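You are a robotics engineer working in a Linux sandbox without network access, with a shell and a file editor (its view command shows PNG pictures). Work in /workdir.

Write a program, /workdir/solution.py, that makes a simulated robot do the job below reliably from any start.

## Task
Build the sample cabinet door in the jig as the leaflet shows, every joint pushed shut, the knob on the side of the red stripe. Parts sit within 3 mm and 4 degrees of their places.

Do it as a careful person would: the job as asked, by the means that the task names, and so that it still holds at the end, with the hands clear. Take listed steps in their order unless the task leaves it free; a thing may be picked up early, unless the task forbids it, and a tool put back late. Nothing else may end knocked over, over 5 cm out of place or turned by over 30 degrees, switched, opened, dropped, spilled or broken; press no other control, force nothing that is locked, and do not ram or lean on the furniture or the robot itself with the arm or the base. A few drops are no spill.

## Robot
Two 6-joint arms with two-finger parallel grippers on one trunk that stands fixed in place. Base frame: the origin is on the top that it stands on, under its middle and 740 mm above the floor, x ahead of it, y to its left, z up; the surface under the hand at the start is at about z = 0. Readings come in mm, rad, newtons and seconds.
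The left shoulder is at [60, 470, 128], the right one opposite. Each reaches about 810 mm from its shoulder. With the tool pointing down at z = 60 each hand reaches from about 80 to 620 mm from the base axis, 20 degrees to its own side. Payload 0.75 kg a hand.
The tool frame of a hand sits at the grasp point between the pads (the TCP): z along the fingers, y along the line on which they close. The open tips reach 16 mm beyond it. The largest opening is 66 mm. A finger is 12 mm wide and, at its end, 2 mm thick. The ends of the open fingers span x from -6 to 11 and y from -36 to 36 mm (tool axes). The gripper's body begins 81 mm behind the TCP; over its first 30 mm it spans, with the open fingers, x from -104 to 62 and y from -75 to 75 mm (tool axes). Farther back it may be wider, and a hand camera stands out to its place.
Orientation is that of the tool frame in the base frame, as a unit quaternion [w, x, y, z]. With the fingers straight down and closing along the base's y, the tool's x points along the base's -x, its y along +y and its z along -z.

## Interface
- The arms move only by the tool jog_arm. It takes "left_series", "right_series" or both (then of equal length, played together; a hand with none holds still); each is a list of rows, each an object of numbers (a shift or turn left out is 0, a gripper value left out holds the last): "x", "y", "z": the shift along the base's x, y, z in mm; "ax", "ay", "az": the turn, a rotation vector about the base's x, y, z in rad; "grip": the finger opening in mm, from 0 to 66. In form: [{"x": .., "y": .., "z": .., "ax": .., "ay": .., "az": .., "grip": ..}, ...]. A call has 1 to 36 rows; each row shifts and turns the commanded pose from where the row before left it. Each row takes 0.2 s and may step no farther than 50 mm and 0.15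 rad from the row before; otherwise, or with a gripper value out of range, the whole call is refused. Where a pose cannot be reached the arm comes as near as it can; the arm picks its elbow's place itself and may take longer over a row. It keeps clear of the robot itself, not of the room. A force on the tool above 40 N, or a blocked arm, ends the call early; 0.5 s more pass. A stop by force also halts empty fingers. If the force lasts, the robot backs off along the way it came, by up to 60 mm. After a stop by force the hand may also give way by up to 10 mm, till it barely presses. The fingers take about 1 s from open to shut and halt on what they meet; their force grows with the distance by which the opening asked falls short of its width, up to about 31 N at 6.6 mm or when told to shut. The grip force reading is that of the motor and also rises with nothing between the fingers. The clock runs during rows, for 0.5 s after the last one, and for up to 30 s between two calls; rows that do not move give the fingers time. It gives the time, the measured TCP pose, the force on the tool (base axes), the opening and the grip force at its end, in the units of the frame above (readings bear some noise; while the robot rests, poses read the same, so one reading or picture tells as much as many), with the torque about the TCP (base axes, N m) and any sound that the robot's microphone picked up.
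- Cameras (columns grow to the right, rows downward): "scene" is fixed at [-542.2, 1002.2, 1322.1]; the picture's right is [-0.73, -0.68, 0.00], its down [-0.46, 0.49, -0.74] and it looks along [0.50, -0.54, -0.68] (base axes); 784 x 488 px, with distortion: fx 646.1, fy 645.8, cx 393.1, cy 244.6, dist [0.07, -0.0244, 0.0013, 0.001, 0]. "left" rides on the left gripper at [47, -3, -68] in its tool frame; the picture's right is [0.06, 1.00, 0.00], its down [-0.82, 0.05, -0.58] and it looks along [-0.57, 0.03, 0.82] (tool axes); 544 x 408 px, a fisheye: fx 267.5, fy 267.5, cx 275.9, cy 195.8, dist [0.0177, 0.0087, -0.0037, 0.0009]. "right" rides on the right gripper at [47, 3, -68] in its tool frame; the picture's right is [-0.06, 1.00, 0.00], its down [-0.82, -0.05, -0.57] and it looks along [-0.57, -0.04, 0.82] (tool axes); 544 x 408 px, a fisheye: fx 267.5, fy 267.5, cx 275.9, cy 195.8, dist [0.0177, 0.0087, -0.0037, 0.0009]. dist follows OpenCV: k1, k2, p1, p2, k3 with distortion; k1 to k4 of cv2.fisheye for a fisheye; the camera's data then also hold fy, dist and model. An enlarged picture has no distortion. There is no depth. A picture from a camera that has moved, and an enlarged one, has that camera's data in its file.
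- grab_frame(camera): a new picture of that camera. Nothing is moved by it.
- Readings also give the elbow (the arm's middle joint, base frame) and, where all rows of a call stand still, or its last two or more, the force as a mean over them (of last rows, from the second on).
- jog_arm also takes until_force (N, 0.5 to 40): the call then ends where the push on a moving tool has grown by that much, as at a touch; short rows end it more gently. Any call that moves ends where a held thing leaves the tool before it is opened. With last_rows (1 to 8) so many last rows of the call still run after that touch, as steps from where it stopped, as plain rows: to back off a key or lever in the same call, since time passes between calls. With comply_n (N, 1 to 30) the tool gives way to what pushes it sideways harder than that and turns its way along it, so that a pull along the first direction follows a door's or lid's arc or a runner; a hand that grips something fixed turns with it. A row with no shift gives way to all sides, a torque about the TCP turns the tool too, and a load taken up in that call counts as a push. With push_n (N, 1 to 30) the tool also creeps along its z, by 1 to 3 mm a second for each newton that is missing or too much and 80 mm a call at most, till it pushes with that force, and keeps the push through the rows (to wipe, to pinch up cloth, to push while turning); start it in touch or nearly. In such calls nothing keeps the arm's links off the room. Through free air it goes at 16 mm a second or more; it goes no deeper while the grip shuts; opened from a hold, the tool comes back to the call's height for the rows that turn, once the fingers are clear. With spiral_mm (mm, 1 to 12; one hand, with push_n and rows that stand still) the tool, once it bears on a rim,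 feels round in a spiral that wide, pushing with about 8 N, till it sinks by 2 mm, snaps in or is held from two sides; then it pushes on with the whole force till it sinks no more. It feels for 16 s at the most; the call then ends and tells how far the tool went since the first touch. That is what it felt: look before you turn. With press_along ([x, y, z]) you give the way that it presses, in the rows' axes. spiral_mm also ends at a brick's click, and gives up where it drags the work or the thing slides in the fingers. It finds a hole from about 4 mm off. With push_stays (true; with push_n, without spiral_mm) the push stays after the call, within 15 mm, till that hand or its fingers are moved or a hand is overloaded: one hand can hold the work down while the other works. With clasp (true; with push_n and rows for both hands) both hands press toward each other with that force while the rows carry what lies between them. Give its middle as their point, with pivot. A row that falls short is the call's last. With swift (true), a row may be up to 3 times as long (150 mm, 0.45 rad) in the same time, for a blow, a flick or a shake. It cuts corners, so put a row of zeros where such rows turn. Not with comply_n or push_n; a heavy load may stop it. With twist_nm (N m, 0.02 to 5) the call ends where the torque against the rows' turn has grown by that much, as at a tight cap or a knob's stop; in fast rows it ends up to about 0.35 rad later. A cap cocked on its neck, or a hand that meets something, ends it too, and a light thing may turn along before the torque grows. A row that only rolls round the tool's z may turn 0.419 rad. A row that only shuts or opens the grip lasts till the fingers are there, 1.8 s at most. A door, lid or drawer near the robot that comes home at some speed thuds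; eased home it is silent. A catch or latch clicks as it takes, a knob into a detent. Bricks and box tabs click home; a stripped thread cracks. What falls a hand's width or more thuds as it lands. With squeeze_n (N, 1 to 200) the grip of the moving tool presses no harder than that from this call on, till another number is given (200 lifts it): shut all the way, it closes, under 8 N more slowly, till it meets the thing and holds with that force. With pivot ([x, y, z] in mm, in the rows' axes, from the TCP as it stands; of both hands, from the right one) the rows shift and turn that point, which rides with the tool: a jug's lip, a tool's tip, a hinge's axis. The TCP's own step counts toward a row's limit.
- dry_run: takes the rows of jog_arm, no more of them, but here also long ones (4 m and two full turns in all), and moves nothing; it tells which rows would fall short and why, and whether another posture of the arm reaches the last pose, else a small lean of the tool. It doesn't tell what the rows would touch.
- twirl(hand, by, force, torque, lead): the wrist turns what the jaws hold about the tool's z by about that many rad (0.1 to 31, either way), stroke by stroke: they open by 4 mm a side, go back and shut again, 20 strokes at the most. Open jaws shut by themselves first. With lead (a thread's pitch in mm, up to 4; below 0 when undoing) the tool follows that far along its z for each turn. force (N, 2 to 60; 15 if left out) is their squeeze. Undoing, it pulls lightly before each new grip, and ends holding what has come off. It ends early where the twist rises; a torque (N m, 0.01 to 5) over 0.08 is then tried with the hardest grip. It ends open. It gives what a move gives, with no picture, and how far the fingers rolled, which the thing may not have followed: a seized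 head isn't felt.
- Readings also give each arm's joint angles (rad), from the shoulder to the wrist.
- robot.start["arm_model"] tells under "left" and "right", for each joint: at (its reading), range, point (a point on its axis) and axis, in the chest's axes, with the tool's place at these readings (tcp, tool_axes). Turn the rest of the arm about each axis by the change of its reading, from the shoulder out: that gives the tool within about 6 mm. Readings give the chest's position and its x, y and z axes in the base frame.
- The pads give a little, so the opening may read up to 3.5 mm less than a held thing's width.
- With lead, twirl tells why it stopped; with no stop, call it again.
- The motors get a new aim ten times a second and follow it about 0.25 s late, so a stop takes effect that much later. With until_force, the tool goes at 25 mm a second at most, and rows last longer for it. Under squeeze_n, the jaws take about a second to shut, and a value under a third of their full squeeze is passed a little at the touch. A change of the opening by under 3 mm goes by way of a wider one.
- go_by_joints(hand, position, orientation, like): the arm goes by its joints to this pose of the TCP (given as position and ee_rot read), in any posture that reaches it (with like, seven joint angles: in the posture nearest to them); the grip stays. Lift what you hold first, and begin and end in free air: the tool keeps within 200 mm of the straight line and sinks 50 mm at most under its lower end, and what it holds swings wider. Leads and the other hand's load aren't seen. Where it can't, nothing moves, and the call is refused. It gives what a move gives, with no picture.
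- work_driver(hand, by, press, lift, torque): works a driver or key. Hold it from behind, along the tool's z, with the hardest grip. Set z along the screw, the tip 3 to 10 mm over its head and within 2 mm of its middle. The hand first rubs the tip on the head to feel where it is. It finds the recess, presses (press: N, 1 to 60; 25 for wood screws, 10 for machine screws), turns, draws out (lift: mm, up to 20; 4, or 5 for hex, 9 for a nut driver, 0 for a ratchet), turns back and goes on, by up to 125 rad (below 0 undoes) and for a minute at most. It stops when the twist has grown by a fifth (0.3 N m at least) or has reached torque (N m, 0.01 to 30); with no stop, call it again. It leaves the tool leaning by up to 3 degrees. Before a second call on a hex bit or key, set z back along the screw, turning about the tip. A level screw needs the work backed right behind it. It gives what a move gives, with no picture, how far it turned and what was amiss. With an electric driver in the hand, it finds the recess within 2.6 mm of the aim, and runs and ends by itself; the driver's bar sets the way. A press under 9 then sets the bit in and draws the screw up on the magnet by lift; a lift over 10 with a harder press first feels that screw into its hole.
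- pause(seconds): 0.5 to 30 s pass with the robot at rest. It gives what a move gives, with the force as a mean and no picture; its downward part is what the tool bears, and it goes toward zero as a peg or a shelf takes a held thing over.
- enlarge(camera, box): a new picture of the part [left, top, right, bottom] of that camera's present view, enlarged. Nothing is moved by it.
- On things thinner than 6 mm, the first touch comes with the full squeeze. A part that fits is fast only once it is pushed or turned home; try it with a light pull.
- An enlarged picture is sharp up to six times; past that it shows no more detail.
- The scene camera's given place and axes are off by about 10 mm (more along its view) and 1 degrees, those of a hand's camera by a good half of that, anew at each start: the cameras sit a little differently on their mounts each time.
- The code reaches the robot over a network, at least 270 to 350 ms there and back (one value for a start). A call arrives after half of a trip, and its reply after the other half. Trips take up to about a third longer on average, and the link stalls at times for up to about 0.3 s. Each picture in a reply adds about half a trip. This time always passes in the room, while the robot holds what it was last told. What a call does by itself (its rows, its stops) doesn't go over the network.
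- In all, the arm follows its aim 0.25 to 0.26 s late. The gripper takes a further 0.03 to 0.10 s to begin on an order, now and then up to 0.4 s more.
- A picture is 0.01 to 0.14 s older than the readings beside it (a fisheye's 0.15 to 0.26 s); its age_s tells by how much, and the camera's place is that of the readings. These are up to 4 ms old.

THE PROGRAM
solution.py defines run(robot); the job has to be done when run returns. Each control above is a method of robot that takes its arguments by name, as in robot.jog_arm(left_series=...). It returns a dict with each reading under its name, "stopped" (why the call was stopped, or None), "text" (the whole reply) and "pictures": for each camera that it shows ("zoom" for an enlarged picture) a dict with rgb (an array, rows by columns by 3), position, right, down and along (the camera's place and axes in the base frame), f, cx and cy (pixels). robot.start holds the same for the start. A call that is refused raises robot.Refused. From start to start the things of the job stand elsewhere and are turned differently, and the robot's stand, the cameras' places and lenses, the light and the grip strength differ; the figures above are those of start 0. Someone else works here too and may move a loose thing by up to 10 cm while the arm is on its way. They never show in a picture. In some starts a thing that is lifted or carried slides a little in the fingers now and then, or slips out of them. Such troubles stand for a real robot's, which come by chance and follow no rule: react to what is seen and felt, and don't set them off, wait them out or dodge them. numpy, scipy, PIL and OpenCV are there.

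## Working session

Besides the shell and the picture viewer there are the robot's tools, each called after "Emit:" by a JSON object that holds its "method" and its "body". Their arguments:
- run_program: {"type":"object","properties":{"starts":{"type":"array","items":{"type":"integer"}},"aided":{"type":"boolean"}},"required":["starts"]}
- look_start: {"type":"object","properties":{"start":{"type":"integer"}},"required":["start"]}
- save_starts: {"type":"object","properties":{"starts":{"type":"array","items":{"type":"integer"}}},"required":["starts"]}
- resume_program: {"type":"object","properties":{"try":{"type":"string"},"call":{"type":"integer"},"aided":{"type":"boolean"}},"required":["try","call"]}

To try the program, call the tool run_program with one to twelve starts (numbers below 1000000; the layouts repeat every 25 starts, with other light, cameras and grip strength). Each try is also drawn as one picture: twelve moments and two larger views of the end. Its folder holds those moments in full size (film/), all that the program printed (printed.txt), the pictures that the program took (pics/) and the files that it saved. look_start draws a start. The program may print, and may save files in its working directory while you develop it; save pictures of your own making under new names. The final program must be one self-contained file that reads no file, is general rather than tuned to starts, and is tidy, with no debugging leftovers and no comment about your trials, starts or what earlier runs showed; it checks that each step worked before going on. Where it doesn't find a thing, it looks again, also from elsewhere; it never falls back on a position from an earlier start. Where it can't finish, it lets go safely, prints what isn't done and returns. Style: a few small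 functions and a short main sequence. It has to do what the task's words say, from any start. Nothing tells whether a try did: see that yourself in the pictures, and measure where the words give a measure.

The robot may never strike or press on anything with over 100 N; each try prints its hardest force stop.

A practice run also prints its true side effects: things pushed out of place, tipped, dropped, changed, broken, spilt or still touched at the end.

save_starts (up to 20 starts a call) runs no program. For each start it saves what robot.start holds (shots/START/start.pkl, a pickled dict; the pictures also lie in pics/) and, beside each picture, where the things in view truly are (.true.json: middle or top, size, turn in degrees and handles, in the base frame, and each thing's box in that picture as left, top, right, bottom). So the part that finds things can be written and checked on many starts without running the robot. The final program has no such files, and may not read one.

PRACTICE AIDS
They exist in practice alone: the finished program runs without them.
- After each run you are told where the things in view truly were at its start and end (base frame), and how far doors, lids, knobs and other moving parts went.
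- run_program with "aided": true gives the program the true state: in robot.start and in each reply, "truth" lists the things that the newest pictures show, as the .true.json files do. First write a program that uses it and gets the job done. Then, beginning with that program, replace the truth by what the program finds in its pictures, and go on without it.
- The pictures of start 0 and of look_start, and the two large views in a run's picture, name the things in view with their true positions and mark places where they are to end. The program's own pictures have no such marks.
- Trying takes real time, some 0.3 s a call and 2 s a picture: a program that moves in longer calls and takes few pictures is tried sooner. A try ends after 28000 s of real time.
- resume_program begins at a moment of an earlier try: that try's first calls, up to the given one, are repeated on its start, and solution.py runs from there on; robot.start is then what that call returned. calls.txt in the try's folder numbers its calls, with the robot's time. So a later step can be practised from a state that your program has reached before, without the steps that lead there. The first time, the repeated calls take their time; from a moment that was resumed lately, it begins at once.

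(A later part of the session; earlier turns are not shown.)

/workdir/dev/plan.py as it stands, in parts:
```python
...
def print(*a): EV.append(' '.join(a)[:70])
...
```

```bash
cd /workdir/runs/024_start150; awk '{ if ($1>325) printf "%s:%d%s ", $1,$2,($4=="enlarge"?"E":"") }' calls.txt | fold -w 4000; echo; ls pics | sed -n 7,12p; ls pics | tail -2; cat /workdir/dev/p8.py | head -5
```

```text
326:900 327:901E 328:901E 329:902E 330:905 331:906 332:908 333:909E 334:909E 335:916 336:922 337:923E 338:923E 339:923E 340:927 341:928 342:930 343:931 344:932 345:934 346:935 347:940 348:942 349:943 350:944 351:947 352:950 353:957 354:962 355:967 356:967E 357:968E 358:975 359:975E 360:976E 361:983 362:987 363:987E 364:990 365:990E 366:992 367:993 368:995 369:996 370:997 371:999 372:1000 373:1002 374:1003 375:1004 376:1006 377:1011 378:1011E 379:1015 380:1021 381:1021E 382:1027 383:1031 384:1032E 385:1034 386:1035 387:1036E 388:1038 389:1039 390:1041 391:1042 392:1044 393:1045 394:1047 395:1048 396:1049 397:1051 398:1052 399:1054 400:1055 401:1057 402:1058 403:1059 404:1061 405:1062 406:1064 407:1065 408:1067 409:1068 410:1069 411:1072 412:1074 413:1078 414:1085 415:1086 416:1092 417:1093E 418:1093E 419:1100 420:1106 421:1106E 422:1107E 423:1107E 424:1110 425:1112 426:1112E 427:1113E 428:1118 429:1123 430:1123E 431:1124E 432:1124E 433:1127 434:1128 435:1129 436:1131 437:1132 438:1134 439:1135 440:1137 441:1138 442:1140 443:1141 444:1142 445:1144 446:1145 447:1147 448:1151 449:1153 450:1159 451:1164 452:1169 453:1170E 454:1170E 455:1177 456:1183 457:1183E 458:1184E 459:1191 460:1197 461:1197E 462:1200 463:1200E 464:1202 465:1203 466:1205 467:1206 468:1208 469:1209 470:1210 471:1212 472:1213 473:1215 474:1216 475:1218 476:1222 477:1223E 478:1226 479:1232 480:1232E 481:1239 482:1245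 483:1245E 484:1248 485:1248E 486:1250 487:1251 488:1253 489:1254 490:1256 491:1257 492:1258 493:1260 494:1261 495:1263 496:1264 497:1266 498:1267 499:1268 500:1270 501:1271 502:1273 503:1274 504:1276 505:1277 506:1278 507:1280 508:1281 509:1283 510:1285 511:1287 512:1292 513:1300 514:1305 515:1309 516:1309E 517:1310E 518:1315 519:1320 520:1320E 521:1321E 522:1321E 523:1324 524:1330 525:1336 526:1337E 527:1337E 528:1342 529:1343E 530:1343E 531:1344E 532:1346 533:1348 534:1349 535:1351 536:1352 537:1354 538:1355 539:1356 540:1358 541:1359 542:1361 543:1363 544:1364 545:1366 546:1369 547:1371 548:1377 549:1384 550:1385E 551:1385E 552:1392 553:1399 554:1399E 555:1400E 556:1409 557:1409E 558:1412 559:1412E 560:1414 561:1415 562:1417 563:1418 564:1420 565:1421 566:1422 567:1424 568:1425 569:1427 570:1428 571:1430 572:1435 573:1435E 574:1442 575:1447 576:1454 577:1454E 578:1454E 579:1461 580:1468 581:1468E 582:1468E 583:1469E 584:1472 585:1477 586:1482 587:1482E 588:1482E 589:1490 590:1490E 591:1490E 592:1491E 593:1494 594:1495 595:1497 596:1498 597:1500 598:1501 599:1503 600:1504 601:1506 602:1507 603:1508 604:1510 605:1512 606:1513 607:1516 608:1517 609:1523 610:1527 611:1527E 612:1528E 613:1536 614:1544 615:1544E 616:1545E 617:1552 618:1557 619:1563 620:1563E 621:1566 622:1566E 623:1568 624:1569 625:1571 626:1572 627:1574 628:1575 629:1576 630:1578 631:1579 632:1581 633:1582 634:1584 635:1585 636:1587 637:1588 638:1589 639:1591 640:1592 641:1594 642:1595 643:1597 644:1598 645:1600 646:1601 647:1602 648:1604 649:1605 650:1610 651:1610E 652:1616 653:1621 654:1626 655:1631 656:1631E 657:1637 658:1643 659:1644E 660:1646 661:1646E 662:1648 663:1650 664:1651 665:1653 666:1654 667:1656 668:1657 669:1658 670:1660 671:1661 672:1663 673:1664 674:1666 675:1667 676:1671 677:1673 678:1678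 679:1685 680:1693 681:1693E 682:1694E 683:1701 684:1702E 685:1702E 686:1703E 687:1707 688:1708 689:1710 690:1711 691:1713 692:1714E 693:1714E 694:1722 695:1722E 696:1723E 697:1723E 698:1727 699:1728 700:1730 701:1731 702:1733 703:1734 704:1736 705:1737 706:1739 707:1740 708:1741 709:1743 710:1744 711:1746 712:1747 713:1749 714:1750 715:1751 716:1753 717:1754 718:1756 719:1757 720:1759 721:1760 722:1762 723:1763 724:1765 725:1766 726:1767 727:1769 728:1770 729:1772 730:1773 731:1775 732:1776 733:1778 734:1779 735:1780 736:1782 737:1783 738:1785 739:1786 740:1788 741:1790 742:1791 743:1792 744:1795 745:1797 746:1805 747:1811 748:1811E 749:1812E 750:1818 751:1823 752:1823E 753:1824E 754:1830 755:1836 756:1836E 757:1839 758:1839E 759:1841 760:1842 761:1844 762:1845 763:1847 764:1848 765:
1850 766:1851 767:1852 768:1854 769:1855 770:1857 771:1858 772:1860 773:1861 774:1863 775:1864 776:1865 777:1867 778:1868 779:1870 780:1871 781:1873 782:1874 783:1875 784:1877 785:1882 786:1882E 787:1890 788:1894 789:1894E 790:1899 791:1899E 792:1901 793:1903 794:1903E 795:1905 796:1907 797:1908 798:1910 799:1911 800:1912 801:1914 802:1915 803:1917 804:1918 805:1920 806:1921 807:1922 808:1924 809:1925 810:1929 811:1931 812:1937 813:1944 814:1946 815:1952 816:1953E 817:1953E 818:1958 819:1963 820:1963E 821:1964E 822:1964E 823:1968 824:1970 825:1972 826:1972E 827:1973E 828:1978 829:1982 830:1982E 831:1983E 832:1983E 833:1987 834:1988 835:1990 836:1991 837:1993 838:1994 839:1996 840:1997 841:1999 842:2000 843:2001 844:2003 845:2004 846:2006 847:2007 848:2009 849:2010 850:2011 851:2013 852:2014 853:2016 854:2017 855:2019 856:2020 857:2021 858:2023 859:2024 860:2026 861:2027 862:2029 863:2030 864:2032 865:2033 866:2034 867:2036 868:2037 869:2039 870:2040 871:2042 872:2043 873:2045 874:2046 875:2047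 876:2049 877:2050 878:2052 879:2055 880:2057 881:2064 882:2070 883:2070E 884:2071E 885:2077 886:2082 887:2082E 888:2083E 889:2089 890:2095 891:2096E 892:2098 893:2100 894:2100E 895:2102 896:2103 897:2105 898:2106 899:2108 900:2109 901:2110 902:2112 903:2113 904:2115 905:2116 906:2119 907:2121 908:2122 909:2124 910:2127 911:2128 912:2136 913:2142 914:2142E 915:2149 916:2150E 917:2154 918:2154E 919:2162 920:2162E 921:2167 922:2172 923:2172E 924:2180 925:2180E 926:2187 927:2188E 928:2194 929:2194E 930:2200 931:2205 932:2206E 933:2213 934:2214E 935:2217 936:2218E 937:2222 938:2227 939:2227E 940:2234 941:2234E 942:2241 943:2241E 944:2247 945:2252 946:2253E 947:2256 948:2256E 949:2263 950:2274 951:2274E 952:2279 953:2279E 954:2285 955:2285E 956:2290 957:2295 958:2300 959:2305 960:2305E 961:2308 962:2309 963:2309E 964:2311 965:2313 966:2314 967:2316 968:2317 969:2318 970:2320 971:2321 972:2323 973:2324 974:2325 975:2327 976:2328 977:2330 978:2334 979:2335E 980:2341 981:2347 982:2347E 983:2354 984:2360 985:2361E 986:2363 987:2363E 988:2365 989:2367 990:2368 991:2369 992:2371 993:2372 994:2374 995:2375 996:2377 997:2378 998:2379 999:2381 1000:2384 1001:2386 1002:2392 1003:2399 1004:2405 1005:2411 1006:2417 1007:2417E 1008:2418E 1009:2424 1010:2429 1011:2430E 1012:2430E 1013:2431E 1014:2435 1015:2437 1016:2437E 1017:2438E 1018:2444 1019:2450 1020:2450E 1021:2450E 1022:2451E 1023:2455 1024:2456 1025:2458 1026:2459 1027:2461 1028:2462 1029:2463 1030:2465 1031:2466 1032:2468 1033:2469 1034:2471 1035:2472 1036:2474 1037:2477 1038:2478 1039:2486 1040:2489 1041:2490E 1042:2490E 1043:2495 1044:2495E 1045:2496E 1046:2499 1047:2500 1048:2506 
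007_zoom.json
007_zoom.png
009_zoom.json
009_zoom.png
010_zoom.json
010_zoom.png
998_zoom.json
998_zoom.png
def run(robot): guarded(main, robot)
```

```bash
cd /workdir/runs/024_start150; ls pics | grep -E "^(2[4-9][0-9]|30[0-9]|33[0-9])_zoom.png" | tr '\n' ' '; python - <<'EOF'
import cv2,numpy as np,glob,os
fs=sorted(glob.glob('pics/*_zoom.png'),key=lambda f:int(os.path.basename(f).split('_')[0]))
calls=[int(l.split()[0]) for l in open('calls.txt') if 'enlarge' in l]
print(len(fs),len(calls),calls[:4],[os.path.basename(f) for f in fs[:4]])
pick=[249,253,255,278,282,284,298,304,308,310,333,337]
ims=[]
for c in pick:
    im=cv2.resize(cv2.imread(fs[calls.index(c)]),(360,360)); cv2.putText(im,str(c),(4,20),0,.7,(0,255,255),2); ims.append(im)
cv2.imwrite('/workdir/tmp/v.png',np.vstack([np.hstack(ims[i:i+4]) for i in (0,4,8)]))
EOF
```

```text
243_zoom.png 246_zoom.png 259_zoom.png 262_zoom.png 264_zoom.png 266_zoom.png 290_zoom.png 291_zoom.png 294_zoom.png 295_zoom.png 296_zoom.png 300_zoom.png 301_zoom.png 305_zoom.png 306_zoom.png 307_zoom.png 255 255 [5, 7, 8, 10] ['007_zoom.png', '009_zoom.png', '010_zoom.png', '014_zoom.png']
```

View /workdir/tmp/v.png

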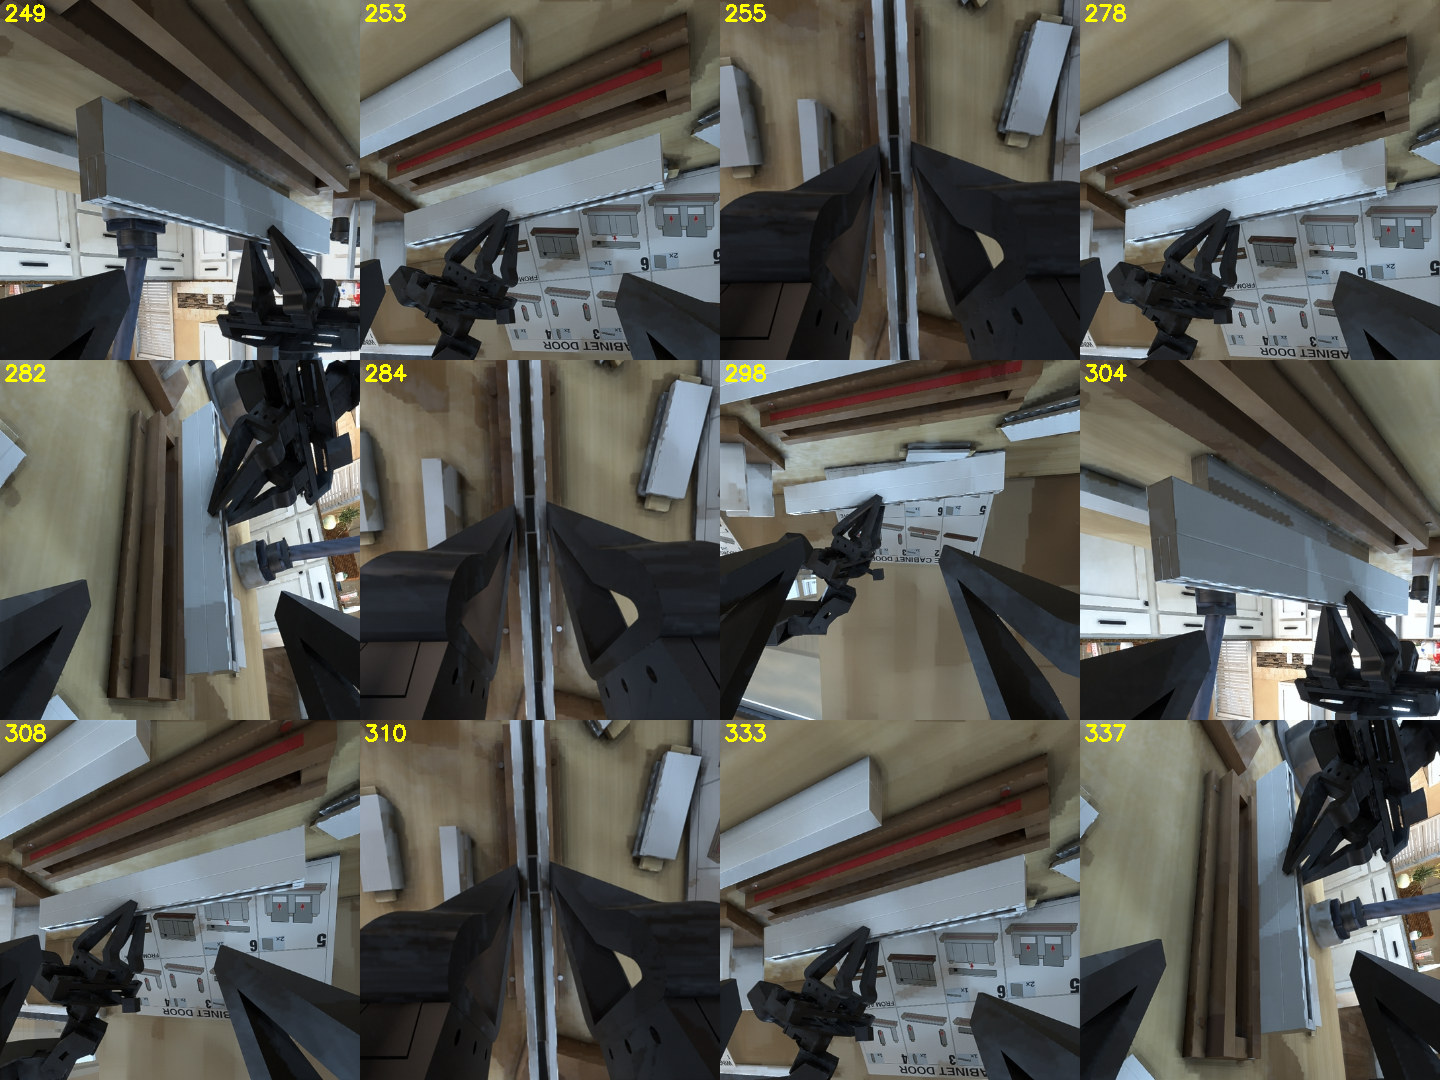

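Emit:
{"method": "run_program", "body": {"starts": [162,163,164,165,166,167,168,169,170,171,172,173]}}

```text
start 162: the program ran to its end; ended at 1723 s after 732 calls; force stops 0; side effects: none; picture: runs/025_start162/film.png
truly, at the start (base frame, mm): plain stile middle [395.0, 176.0, 20.0], turned 102.0 degrees; knob stile middle [141.0, 169.0, 20.0], turned 114.0 degrees; end rail middle [534.0, 415.0, 10.0], turned -139.0 degrees; end rail middle [365.0, 592.0, 10.0], turned -178.0 degrees; middle rail middle [272.0, 628.0, 10.0], turned -6.0 degrees; door panel middle [182.0, -126.0, 72.0], turned -91.0 degrees; door panel middle [272.0, -127.0, 72.0], turned -91.0 degrees; dome middle [385.0, -472.0, 18.0], turned 180.0 degrees; seedling plug middle [305.0, -472.0, 33.0], turned -40.0 degrees; dome middle [385.0, -389.0, 18.0], turned 180.0 degrees; dome middle [385.0, -555.0, 18.0], turned 180.0 degrees; seedling plug middle [305.0, -389.0, 33.0], turned 10.0 degrees; seedling plug middle [305.0, -555.0, 33.0], turned -90.0 degrees; rail holder middle [325.0, 420.0, 12.0], turned -90.0 degrees; plant basket middle [225.0, -472.0, 25.0], turned -90.0 degrees; plant basket middle [225.0, -389.0, 25.0], turned -90.0 degrees
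truly, at the end (base frame, mm): plain stile middle [310.0, 130.0, 32.0], turned 90.0 degrees; knob stile middle [300.0, 130.0, 192.0], turned -90.0 degrees; end rail middle [309.0, 260.0, 112.0], turned -90.0 degrees; end rail middle [310.0, 0.0, 112.0], turned 90.0 degrees; middle rail middle [310.0, 130.0, 112.0], turned -90.0 degrees; door panel middle [309.0, 194.0, 112.0], turned -90.0 degrees; door panel middle [310.0, 64.0, 112.0], turned -90.0 degrees; seedling plug middle [305.0, -389.0, 33.0], turned 10.0 degrees; seedling plug middle [305.0, -472.0, 33.0], turned -40.0 degrees; plant basket middle [225.0, -389.0, 25.0], turned -90.0 degrees; rail holder middle [325.0, 420.0, 12.0], turned -90.0 degrees; plant basket middle [225.0, -472.0, 25.0], turned -90.0 degrees; dome middle [385.0, -389.0, 18.0], turned 180.0 degrees; dome middle [385.0, -472.0, 18.0], turned 180.0 degrees; seedling plug middle [305.0, -555.0, 33.0], turned -90.0 degrees; dome middle [385.0, -555.0, 18.0], turned 180.0 degrees
Trouble: the end rail is not where it was.
The door is built.

start 163: the program ran to its end; ended at 1592 s after 732 calls; force stops 0; side effects: none; picture: runs/025_start163/film.png
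truly, at the start (base frame, mm): plain stile middle [428.0, -37.0, 20.0], turned 102.0 degrees; knob stile middle [117.0, 164.0, 20.0], turned 87.0 degrees; end rail middle [391.0, 188.0, 10.0], turned 102.0 degrees; end rail middle [225.0, 114.0, 10.0], turned 150.0 degrees; middle rail middle [217.0, 356.0, 10.0], turned -85.0 degrees; door panel middle [212.0, -329.0, 72.0], turned -127.0 degrees; door panel middle [283.0, -384.0, 72.0], turned -127.0 degrees; rail holder middle [325.0, 270.0, 12.0], turned -90.0 degrees; door leaflet middle [606.0, 68.0, 133.0], turned -88.0 degrees; panel holder middle [249.0, -358.0, 13.0], turned -127.0 degrees
truly, at the end (base frame, mm): plain stile middle [310.0, -20.0, 32.0], turned 90.0 degrees; knob stile middle [300.0, -20.0, 192.0], turned -90.0 degrees; end rail middle [310.0, 110.0, 112.0], turned -90.0 degrees; end rail middle [310.0, -150.0, 112.0], turned 90.0 degrees; middle rail middle [310.0, -20.0, 112.0], turned 90.0 degrees; door panel middle [310.0, 44.0, 112.0], turned -90.0 degrees; door panel middle [310.0, -85.0, 112.0], turned 90.0 degrees; panel holder middle [249.0, -358.0, 13.0], turned -127.0 degrees; seedling plug middle [305.0, -539.0, 33.0], turned 10.0 degrees; plant basket middle [225.0, -539.0, 25.0], turned -90.0 degrees; rail holder middle [325.0, 270.0, 12.0], turned -90.0 degrees; dome middle [385.0, -539.0, 18.0], turned 180.0 degrees; seedling plug middle [305.0, -622.0, 33.0], turned -40.0 degrees; plant basket middle [225.0, -622.0, 25.0], turned -90.0 degrees; dome middle [385.0, -622.0, 18.0], turned 180.0 degrees
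The door is built.

start 164: the program ran to its end; ended at 1559 s after 680 calls; force stops 0; side effects: none; picture: runs/025_start164/film.png
truly, at the start (base frame, mm): plain stile middle [221.0, -27.0, 20.0], turned -96.0 degrees; knob stile middle [127.0, 63.0, 20.0], turned 96.0 degrees; end rail middle [312.0, 438.0, 10.0], turned -128.0 degrees; end rail middle [404.0, 174.0, 10.0], turned -14.0 degrees; middle rail middle [48.0, 226.0, 10.0], turned 5.0 degrees; door panel middle [308.0, -316.0, 72.0], turned -79.0 degrees; door panel middle [397.0, -298.0, 72.0], turned -79.0 degrees; dome middle [385.0, -655.0, 18.0], turned 180.0 degrees; dome middle [385.0, -572.0, 18.0], turned 180.0 degrees; seedling plug middle [305.0, -655.0, 33.0], turned -90.0 degrees; seedling plug middle [305.0, -572.0, 33.0], turned -40.0 degrees; dome middle [385.0, -489.0, 18.0], turned 180.0 degrees; seedling plug middle [305.0, -489.0, 33.0], turned 10.0 degrees; plant basket middle [225.0, -655.0, 25.0], turned -90.0 degrees; plant basket middle [225.0, -572.0, 25.0], turned -90.0 degrees; rail holder middle [325.0, 320.0, 12.0], turned -90.0 degrees
truly, at the end (base frame, mm): plain stile middle [310.0, 30.0, 32.0], turned -90.0 degrees; knob stile middle [301.0, 29.0, 192.0], turned -90.0 degrees; end rail middle [310.0, 159.0, 112.0], turned -90.0 degrees; end rail middle [310.0, -101.0, 112.0], turned 90.0 degrees; middle rail middle [310.0, 29.0, 112.0], turned -90.0 degrees; door panel middle [310.0, 94.0, 112.0], turned -90.0 degrees; door panel middle [310.0, -36.0, 112.0], turned -90.0 degrees; seedling plug middle [305.0, -489.0, 33.0], turned 10.0 degrees; plant basket middle [225.0, -489.0, 25.0], turned -90.0 degrees; rail holder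 middle [325.0, 320.0, 12.0], turned -90.0 degrees; dome middle [385.0, -489.0, 18.0], turned 180.0 degrees; panel holder middle [353.0, -307.0, 13.0], turned -79.0 degrees; seedling plug middle [305.0, -572.0, 33.0], turned -40.0 degrees; plant basket middle [225.0, -572.0, 25.0], turned -90.0 degrees; dome middle [385.0, -572.0, 18.0], turned 180.0 degrees; seedling plug middle [305.0, -655.0, 33.0], turned -90.0 degrees
The door is built.

start 165: the program ran to its end; ended at 1716 s after 709 calls; force stops 0; side effects: none; picture: runs/025_start165/film.png
truly, at the start (base frame, mm): plain stile middle [390.0, -162.0, 20.0], turned -86.0 degrees; knob stile middle [151.0, 97.0, 20.0], turned -90.0 degrees; end rail middle [15.0, 255.0, 10.0], turned 82.0 degrees; end rail middle [456.0, 170.0, 10.0], turned -17.0 degrees; middle rail middle [527.0, 412.0, 10.0], turned 53.0 degrees; door panel middle [203.0, -293.0, 72.0], turned -72.0 degrees; door panel middle [289.0, -266.0, 72.0], turned -72.0 degrees; rail holder middle [325.0, 320.0, 12.0], turned -90.0 degrees; panel holder middle [248.0, -279.0, 13.0], turned -72.0 degrees; door leaflet middle [614.0, 82.0, 133.0], turned -90.0 degrees
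truly, at the end (base frame, mm): plain stile middle [310.0, 30.0, 32.0], turned -90.0 degrees; knob stile middle [300.0, 31.0, 192.0], turned -90.0 degrees; end rail middle [310.0, -100.0, 112.0], turned 90.0 degrees; end rail middle [309.0, 161.0, 112.0], turned -90.0 degrees; middle rail middle [309.0, 31.0, 112.0], turned -90.0 degrees; door panel middle [309.0, 96.0, 112.0], turned -90.0 degrees; door panel middle [309.0, -33.0, 112.0], turned -90.0 degrees; seedling plug middle [305.0, -489.0, 33.0], turned 10.0 degrees; plant basket middle [225.0, -489.0, 25.0], turned -90.0 degrees; rail holder middle [325.0, 320.0, 12.0], turned -90.0 degrees; dome middle [385.0, -489.0, 18.0], turned 180.0 degrees; panel holder middle [246.0, -279.0, 13.0], turned -72.0 degrees; seedling plug middle [305.0, -572.0, 33.0], turned -40.0 degrees; plant basket middle [225.0, -572.0, 25.0], turned -90.0 degrees; dome middle [385.0, -572.0, 18.0], turned 180.0 degrees; seedling plug middle [305.0, -655.0, 33.0], turned -90.0 degrees
Trouble: the middle rail is not where it was.
The door is built.

start 166: the program ran to its end; ended at 1854 s after 830 calls; force stops 0; side effects: none; picture: runs/025_start166/film.png
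truly, at the start (base frame, mm): plain stile middle [421.0, -51.0, 20.0], turned -117.0 degrees; knob stile middle [224.0, -59.0, 20.0], turned -85.0 degrees; end rail middle [105.0, 50.0, 10.0], turned -161.0 degrees; end rail middle [409.0, 141.0, 10.0], turned -180.0 degrees; middle rail middle [537.0, 261.0, 10.0], turned -75.0 degrees; door panel middle [402.0, -282.0, 72.0], turned -92.0 degrees; door panel middle [492.0, -285.0, 72.0], turned -92.0 degrees; rail holder middle [341.0, 266.0, 12.0], turned -85.0 degrees; panel holder middle [449.0, -283.0, 13.0], turned -92.0 degrees; door leaflet middle [616.0, 24.0, 133.0], turned -89.0 degrees; seedling plug middle [305.0, -489.0, 33.0], turned 10.0 degrees; dome middle [385.0, -489.0, 18.0], turned 180.0 degrees; plant basket middle [225.0, -489.0, 25.0], turned -90.0 degrees
truly, at the end (base frame, mm): plain stile middle [310.0, 30.0, 32.0], turned -90.0 degrees; knob stile middle [301.0, 30.0, 192.0], turned -90.0 degrees; end rail middle [311.0, 161.0, 112.0], turned -90.0 degrees; end rail middle [310.0, -100.0, 112.0], turned 90.0 degrees; middle rail middle [311.0, 31.0, 112.0], turned -90.0 degrees; door panel middle [311.0, -34.0, 112.0], turned -90.0 degrees; door panel middle [311.0, 96.0, 112.0], turned 90.0 degrees; seedling plug middle [305.0, -489.0, 33.0], turned 10.0 degrees; plant basket middle [225.0, -489.0, 25.0], turned -90.0 degrees; dome middle [385.0, -489.0, 18.0], turned 180.0 degrees; seedling plug middle [305.0, -572.0, 33.0], turned -40.0 degrees; rail holder middle [341.0, 266.0, 12.0], turned -85.0 degrees; plant basket middle [225.0, -572.0, 25.0], turned -90.0 degrees; dome middle [385.0, -572.0, 18.0], turned 180.0 degrees; panel holder middle [448.0, -283.0, 13.0],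 turned -92.0 degrees; seedling plug middle [305.0, -655.0, 33.0], turned -90.0 degrees
Trouble: the knob stile slipped out of the fingers.
The door is built.

start 167: the program ran to its end; ended at 1596 s after 741 calls; force stops 0; side effects: none; picture: runs/025_start167/film.png
truly, at the start (base frame, mm): plain stile middle [422.0, 3.0, 20.0], turned 89.0 degrees; knob stile middle [185.0, -4.0, 20.0], turned 63.0 degrees; end rail middle [270.0, 447.0, 10.0], turned 120.0 degrees; end rail middle [517.0, 400.0, 10.0], turned -88.0 degrees; middle rail middle [478.0, 116.0, 10.0], turned 161.0 degrees; door panel middle [156.0, -235.0, 72.0], turned -100.0 degrees; door panel middle [245.0, -251.0, 72.0], turned -100.0 degrees; door leaflet middle [618.0, 32.0, 133.0], turned -90.0 degrees; panel holder middle [202.0, -244.0, 13.0], turned -100.0 degrees; rail holder middle [325.0, 320.0, 12.0], turned -90.0 degrees
truly, at the end (base frame, mm): plain stile middle [310.0, 30.0, 32.0], turned 90.0 degrees; knob stile middle [301.0, 31.0, 192.0], turned -90.0 degrees; end rail middle [310.0, 161.0, 112.0], turned -90.0 degrees; end rail middle [310.0, -99.0, 112.0], turned 90.0 degrees; middle rail middle [310.0, 31.0, 112.0], turned -90.0 degrees; door panel middle [310.0, 97.0, 112.0], turned -90.0 degrees; door panel middle [310.0, -33.0, 112.0], turned -90.0 degrees; seedling plug middle [305.0, -489.0, 33.0], turned 10.0 degrees; plant basket middle [225.0, -489.0, 25.0], turned -90.0 degrees; dome middle [385.0, -489.0, 18.0], turned 180.0 degrees; rail holder middle [325.0, 320.0, 12.0], turned -90.0 degrees; seedling plug middle [305.0, -572.0, 33.0], turned -40.0 degrees; plant basket middle [225.0, -572.0, 25.0], turned -90.0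 degrees; panel holder middle [202.0, -244.0, 13.0], turned -100.0 degrees; dome middle [385.0, -572.0, 18.0], turned 180.0 degrees; seedling plug middle [305.0, -655.0, 33.0], turned -90.0 degrees
The door is built.

start 168: the program ran to its end; ended at 1550 s after 681 calls; force stops 0; side effects: none; picture: runs/025_start168/film.png
truly, at the start (base frame, mm): plain stile middle [416.0, -95.0, 20.0], turned -111.0 degrees; knob stile middle [165.0, -149.0, 20.0], turned 64.0 degrees; end rail middle [375.0, 136.0, 10.0], turned -91.0 degrees; end rail middle [150.0, 145.0, 10.0], turned -172.0 degrees; middle rail middle [214.0, 330.0, 10.0], turned 139.0 degrees; door panel middle [338.0, -384.0, 72.0], turned -60.0 degrees; door panel middle [416.0, -340.0, 72.0], turned -60.0 degrees; rail holder middle [325.0, 220.0, 12.0], turned -90.0 degrees; door leaflet middle [604.0, 0.0, 133.0], turned -91.0 degrees; panel holder middle [379.0, -361.0, 13.0], turned -60.0 degrees
truly, at the end (base frame, mm): plain stile middle [310.0, -70.0, 32.0], turned -90.0 degrees; knob stile middle [301.0, -69.0, 192.0], turned -90.0 degrees; end rail middle [310.0, 61.0, 112.0], turned -90.0 degrees; end rail middle [311.0, -199.0, 112.0], turned 90.0 degrees; middle rail middle [310.0, -69.0, 112.0], turned -91.0 degrees; door panel middle [311.0, -3.0, 112.0], turned 90.0 degrees; door panel middle [310.0, -134.0, 112.0], turned 90.0 degrees; panel holder middle [379.0, -361.0, 13.0], turned -60.0 degrees; seedling plug middle [305.0, -589.0, 33.0], turned 10.0 degrees; plant basket middle [225.0, -589.0, 25.0], turned -90.0 degrees; rail holder middle [325.0, 220.0, 12.0], turned -90.0 degrees; dome middle [385.0, -589.0, 18.0], turned 180.0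 degrees; seedling plug middle [305.0, -672.0, 33.0], turned -40.0 degrees; plant basket middle [225.0, -672.0, 25.0], turned -90.0 degrees
The door is built.

start 169: the program ran to its end; ended at 1444 s after 643 calls; force stops 0; side effects: none; picture: runs/025_start169/film.png
truly, at the start (base frame, mm): plain stile middle [119.0, -121.0, 20.0], turned 89.0 degrees; knob stile middle [438.0, -100.0, 20.0], turned 105.0 degrees; end rail middle [273.0, 405.0, 10.0], turned 9.0 degrees; end rail middle [116.0, 249.0, 10.0], turned 137.0 degrees; middle rail middle [518.0, 222.0, 10.0], turned 175.0 degrees; door panel middle [336.0, -417.0, 72.0], turned -76.0 degrees; door panel middle [423.0, -396.0, 72.0], turned -76.0 degrees; rail holder middle [325.0, 220.0, 12.0], turned -90.0 degrees; door leaflet middle [612.0, -100.0, 133.0], turned -89.0 degrees; panel holder middle [381.0, -406.0, 13.0], turned -76.0 degrees
truly, at the end (base frame, mm): plain stile middle [310.0, -70.0, 32.0], turned 90.0 degrees; knob stile middle [300.0, -70.0, 192.0], turned -90.0 degrees; end rail middle [309.0, -200.0, 112.0], turned 90.0 degrees; end rail middle [310.0, 60.0, 112.0], turned -90.0 degrees; middle rail middle [309.0, -70.0, 112.0], turned -90.0 degrees; door panel middle [310.0, -135.0, 112.0], turned 90.0 degrees; door panel middle [310.0, -6.0, 112.0], turned 90.0 degrees; panel holder middle [381.0, -406.0, 13.0], turned -76.0 degrees; seedling plug middle [305.0, -589.0, 33.0], turned 10.0 degrees; rail holder middle [325.0, 220.0, 12.0], turned -90.0 degrees; dome middle [385.0, -589.0, 18.0], turned 180.0 degrees; seedling plug middle [305.0, -672.0, 33.0], turned -40.0 degrees
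The door is built.

start 170: the program ran to its end; ended at 2144 s after 877 calls; force stops 0; side effects: none; picture: runs/025_start170/film.png
truly, at the start (base frame, mm): plain stile middle [466.0, -119.0, 20.0], turned 93.0 degrees; knob stile middle [95.0, -24.0, 20.0], turned 94.0 degrees; end rail middle [380.0, 58.0, 16.0], turned -165.0 degrees; end rail middle [384.0, 266.0, 10.0], turned 3.0 degrees; middle rail middle [378.0, -87.0, 10.0], turned -180.0 degrees; door panel middle [265.0, -407.0, 72.0], turned -68.0 degrees; door panel middle [348.0, -373.0, 72.0], turned -68.0 degrees; panel holder middle [308.0, -389.0, 13.0], turned -68.0 degrees; dome middle [385.0, -589.0, 18.0], turned 180.0 degrees; seedling plug middle [305.0, -589.0, 33.0], turned 10.0 degrees; door leaflet middle [609.0, -84.0, 133.0], turned -91.0 degrees; plant basket middle [225.0, -589.0, 25.0], turned -90.0 degrees; rail holder middle [239.0, 267.0, 12.0], turned -109.0 degrees; dome middle [385.0, -672.0, 18.0], turned 180.0 degrees; seedling plug middle [305.0, -672.0, 33.0], turned -40.0 degrees; plant basket middle [225.0, -672.0, 25.0], turned -90.0 degrees
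truly, at the end (base frame, mm): plain stile middle [310.0, -70.0, 32.0], turned -90.0 degrees; knob stile middle [301.0, -69.0, 192.0], turned -90.0 degrees; end rail middle [310.0, -200.0, 112.0], turned 90.0 degrees; end rail middle [311.0, 61.0, 112.0], turned -90.0 degrees; middle rail middle [311.0, -69.0, 112.0], turned -90.0 degrees; door panel middle [311.0, -3.0, 112.0], turned 90.0 degrees; door panel middle [310.0, -134.0, 112.0], turned 90.0 degrees; panel holder middle [308.0, -389.0, 13.0], turned -68.0 degrees; seedling plug middle [305.0, -589.0, 33.0], turned 10.0 degrees; rail holder middle [239.0, 267.0, 12.0], turned -109.0 degrees; dome middle [385.0, -589.0, 18.0], turned 180.0 degrees
Trouble: the middle rail slipped out of the fingers.
Trouble: the knob stile is not where it was.
The door is built.

start 171: the program ran to its end; ended at 1708 s after 759 calls; force stops 0; side effects: none; picture: runs/025_start171/film.png
truly, at the start (base frame, mm): plain stile middle [454.0, 190.0, 20.0], turned -89.0 degrees; knob stile middle [226.0, 185.0, 20.0], turned -88.0 degrees; end rail middle [112.0, 154.0, 10.0], turned 39.0 degrees; end rail middle [491.0, 515.0, 10.0], turned -15.0 degrees; middle rail middle [95.0, 322.0, 10.0], turned 94.0 degrees; door panel middle [221.0, -70.0, 72.0], turned -102.0 degrees; door panel middle [309.0, -89.0, 72.0], turned -102.0 degrees; dome middle [385.0, -455.0, 18.0], turned 180.0 degrees; seedling plug middle [305.0, -455.0, 33.0], turned -90.0 degrees; dome middle [385.0, -372.0, 18.0], turned 180.0 degrees; seedling plug middle [305.0, -372.0, 33.0], turned -40.0 degrees; plant basket middle [225.0, -455.0, 25.0], turned -90.0 degrees; dome middle [385.0, -289.0, 18.0], turned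 180.0 degrees; plant basket middle [225.0, -372.0, 25.0], turned -90.0 degrees; seedling plug middle [305.0, -289.0, 33.0], turned 10.0 degrees; rail holder middle [325.0, 520.0, 12.0], turned -90.0 degrees
truly, at the end (base frame, mm): plain stile middle [310.0, 229.0, 32.0], turned 90.0 degrees; knob stile middle [300.0, 229.0, 192.0], turned -90.0 degrees; end rail middle [310.0, 359.0, 112.0], turned -90.0 degrees; end rail middle [310.0, 100.0, 112.0], turned 90.0 degrees; middle rail middle [310.0, 229.0, 112.0], turned 90.0 degrees; door panel middle [310.0, 165.0, 112.0], turned -90.0 degrees; door panel middle [310.0, 293.0, 112.0], turned -90.0 degrees; seedling plug middle [305.0, -372.0, 33.0], turned -40.0 degrees; seedling plug middle [305.0, -455.0, 33.0], turned -90.0 degrees; plant basket middle [225.0, -372.0, 25.0], turned -90.0 degrees; plant basket middle [225.0, -455.0, 25.0], turned -90.0 degrees; seedling plug middle [305.0, -289.0, 33.0], turned 10.0 degrees; dome middle [385.0, -372.0, 18.0], turned 180.0 degrees; dome middle [385.0, -455.0, 18.0], turned 180.0 degrees; plant basket middle [225.0, -289.0, 25.0], turned -90.0 degrees; rail holder middle [325.0, 520.0, 12.0], turned -90.0 degrees
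The door is built.

start 172: the program ran to its end; ended at 1509 s after 672 calls; force stops 0; side effects: none; picture: runs/025_start172/film.png
truly, at the start (base frame, mm): plain stile middle [372.0, -60.0, 20.0], turned -76.0 degrees; knob stile middle [109.0, 72.0, 20.0], turned -95.0 degrees; end rail middle [425.0, 191.0, 10.0], turned 157.0 degrees; end rail middle [370.0, 402.0, 10.0], turned -71.0 degrees; middle rail middle [458.0, 316.0, 10.0], turned -134.0 degrees; door panel middle [195.0, -376.0, 72.0], turned -57.0 degrees; door panel middle [267.0, -329.0, 72.0], turned -57.0 degrees; dome middle [335.0, -539.0, 18.0], turned 180.0 degrees; seedling plug middle [255.0, -539.0, 33.0], turned 10.0 degrees; rail holder middle [275.0, 270.0, 12.0], turned -90.0 degrees; dome middle [335.0, -622.0, 18.0], turned 180.0 degrees; seedling plug middle [255.0, -622.0, 33.0], turned -40.0 degrees; panel holder middle [231.0, -353.0, 13.0], turned -57.0 degrees; plant basket middle [183.0, -543.0, 25.0], turned -90.0 degrees; dome middle [335.0, -705.0, 18.0], turned 180.0 degrees; door leaflet middle [564.0, -20.0, 133.0], turned -90.0 degrees
truly, at the end (base frame, mm): plain stile middle [260.0, -20.0, 32.0], turned 90.0 degrees; knob stile middle [250.0, -20.0, 192.0], turned -90.0 degrees; end rail middle [260.0, -150.0, 112.0], turned 90.0 degrees; end rail middle [260.0, 110.0, 112.0], turned -91.0 degrees; middle rail middle [260.0, -20.0, 112.0], turned 90.0 degrees; door panel middle [260.0, 44.0, 112.0], turned -90.0 degrees; door panel middle [260.0, -85.0, 112.0], turned 90.0 degrees; panel holder middle [231.0, -353.0, 13.0], turned -57.0 degrees; seedling plug middle [255.0, -539.0, 33.0], turned 10.0 degrees; dome middle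 [335.0, -539.0, 18.0], turned 180.0 degrees; rail holder middle [275.0, 270.0, 12.0], turned -90.0 degrees; plant basket middle [183.0, -543.0, 25.0], turned -90.0 degrees; seedling plug middle [255.0, -622.0, 33.0], turned -40.0 degrees; dome middle [335.0, -622.0, 18.0], turned 180.0 degrees; plant basket middle [175.0, -622.0, 25.0], turned -90.0 degrees
The door is built.

start 173: the program ran to its end; ended at 1510 s after 658 calls; force stops 0; side effects: none; picture: runs/025_start173/film.png
truly, at the start (base frame, mm): plain stile middle [437.0, -149.0, 20.0], turned -89.0 degrees; knob stile middle [220.0, 91.0, 20.0], turned 17.0 degrees; end rail middle [328.0, 374.0, 10.0], turned -19.0 degrees; end rail middle [450.0, 78.0, 10.0], turned -31.0 degrees; middle rail middle [373.0, 261.0, 10.0], turned -9.0 degrees; door panel middle [251.0, -362.0, 72.0], turned -83.0 degrees; door panel middle [340.0, -351.0, 72.0], turned -83.0 degrees; rail holder middle [205.0, 222.0, 12.0], turned -86.0 degrees; panel holder middle [297.0, -356.0, 13.0], turned -83.0 degrees; door leaflet middle [614.0, -70.0, 133.0], turned -90.0 degrees; dome middle [385.0, -589.0, 18.0], turned 180.0 degrees; seedling plug middle [305.0, -589.0, 33.0], turned 10.0 degrees
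truly, at the end (base frame, mm): plain stile middle [310.0, -70.0, 32.0], turned 90.0 degrees; knob stile middle [300.0, -71.0, 192.0], turned -90.0 degrees; end rail middle [310.0, 60.0, 112.0], turned -90.0 degrees; end rail middle [310.0, -200.0, 112.0], turned 90.0 degrees; middle rail middle [310.0, -70.0, 112.0], turned -90.0 degrees; door panel middle [310.0, -5.0, 112.0], turned 90.0 degrees; door panel middle [310.0, -135.0, 112.0], turned -90.0 degrees; panel holder middle [297.0, -357.0, 13.0], turned -83.0 degrees; seedling plug middle [305.0, -589.0, 33.0], turned 10.0 degrees; plant basket middle [225.0, -589.0, 25.0], turned -90.0 degrees; dome middle [385.0, -589.0, 18.0], turned 180.0 degrees; rail holder middle [205.0, 222.0, 12.0], turned -86.0 degrees; seedling plug middle [305.0, -672.0, 33.0], turned -40.0 degrees
The door is built.
```

```bash
cd /workdir && cmp solution.py tmp/final_v1.py && cmp solution.py runs/025_start173/solution.py && echo same && python - <<'EOF'
import cv2,numpy as np,glob
ims=[]
for s in range(162,174):
    f=sorted(glob.glob('runs/025_start%d/film/11_*.png'%s))[0]
    im=cv2.imread(f); h,w=im.shape[:2]
    im=cv2.resize(im[int(.12*h):int(.92*h),int(.25*w):int(.85*w)],(420,350),interpolation=cv2.INTER_CUBIC)
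    im=np.uint8(255*(im/255)**0.75); cv2.putText(im,str(s),(4,22),0,.7,(0,255,255),2); ims.append(im)
cv2.imwrite('tmp/v.png',np.vstack([np.hstack(ims[i:i+4]) for i in (0,4,8)]))
EOF
grep -h Trouble runs/02[45]_start*/printed.txt | cut -c1-70 | sort | uniq -c
```

```text
same
      1 Trouble: stopped in row 8 (right hand): the force on the tool passed i
      1 Trouble: the end rail is not where it was.
      3 Trouble: the knob stile is not where it was.
      2 Trouble: the knob stile slipped out of the fingers.
      2 Trouble: the middle rail is not where it was.
      1 Trouble: the middle rail slipped out of the fingers.
      1 Trouble: the panel slipped out of the fingers.
      1 Trouble: the plain stile slipped out of the fingers.
```

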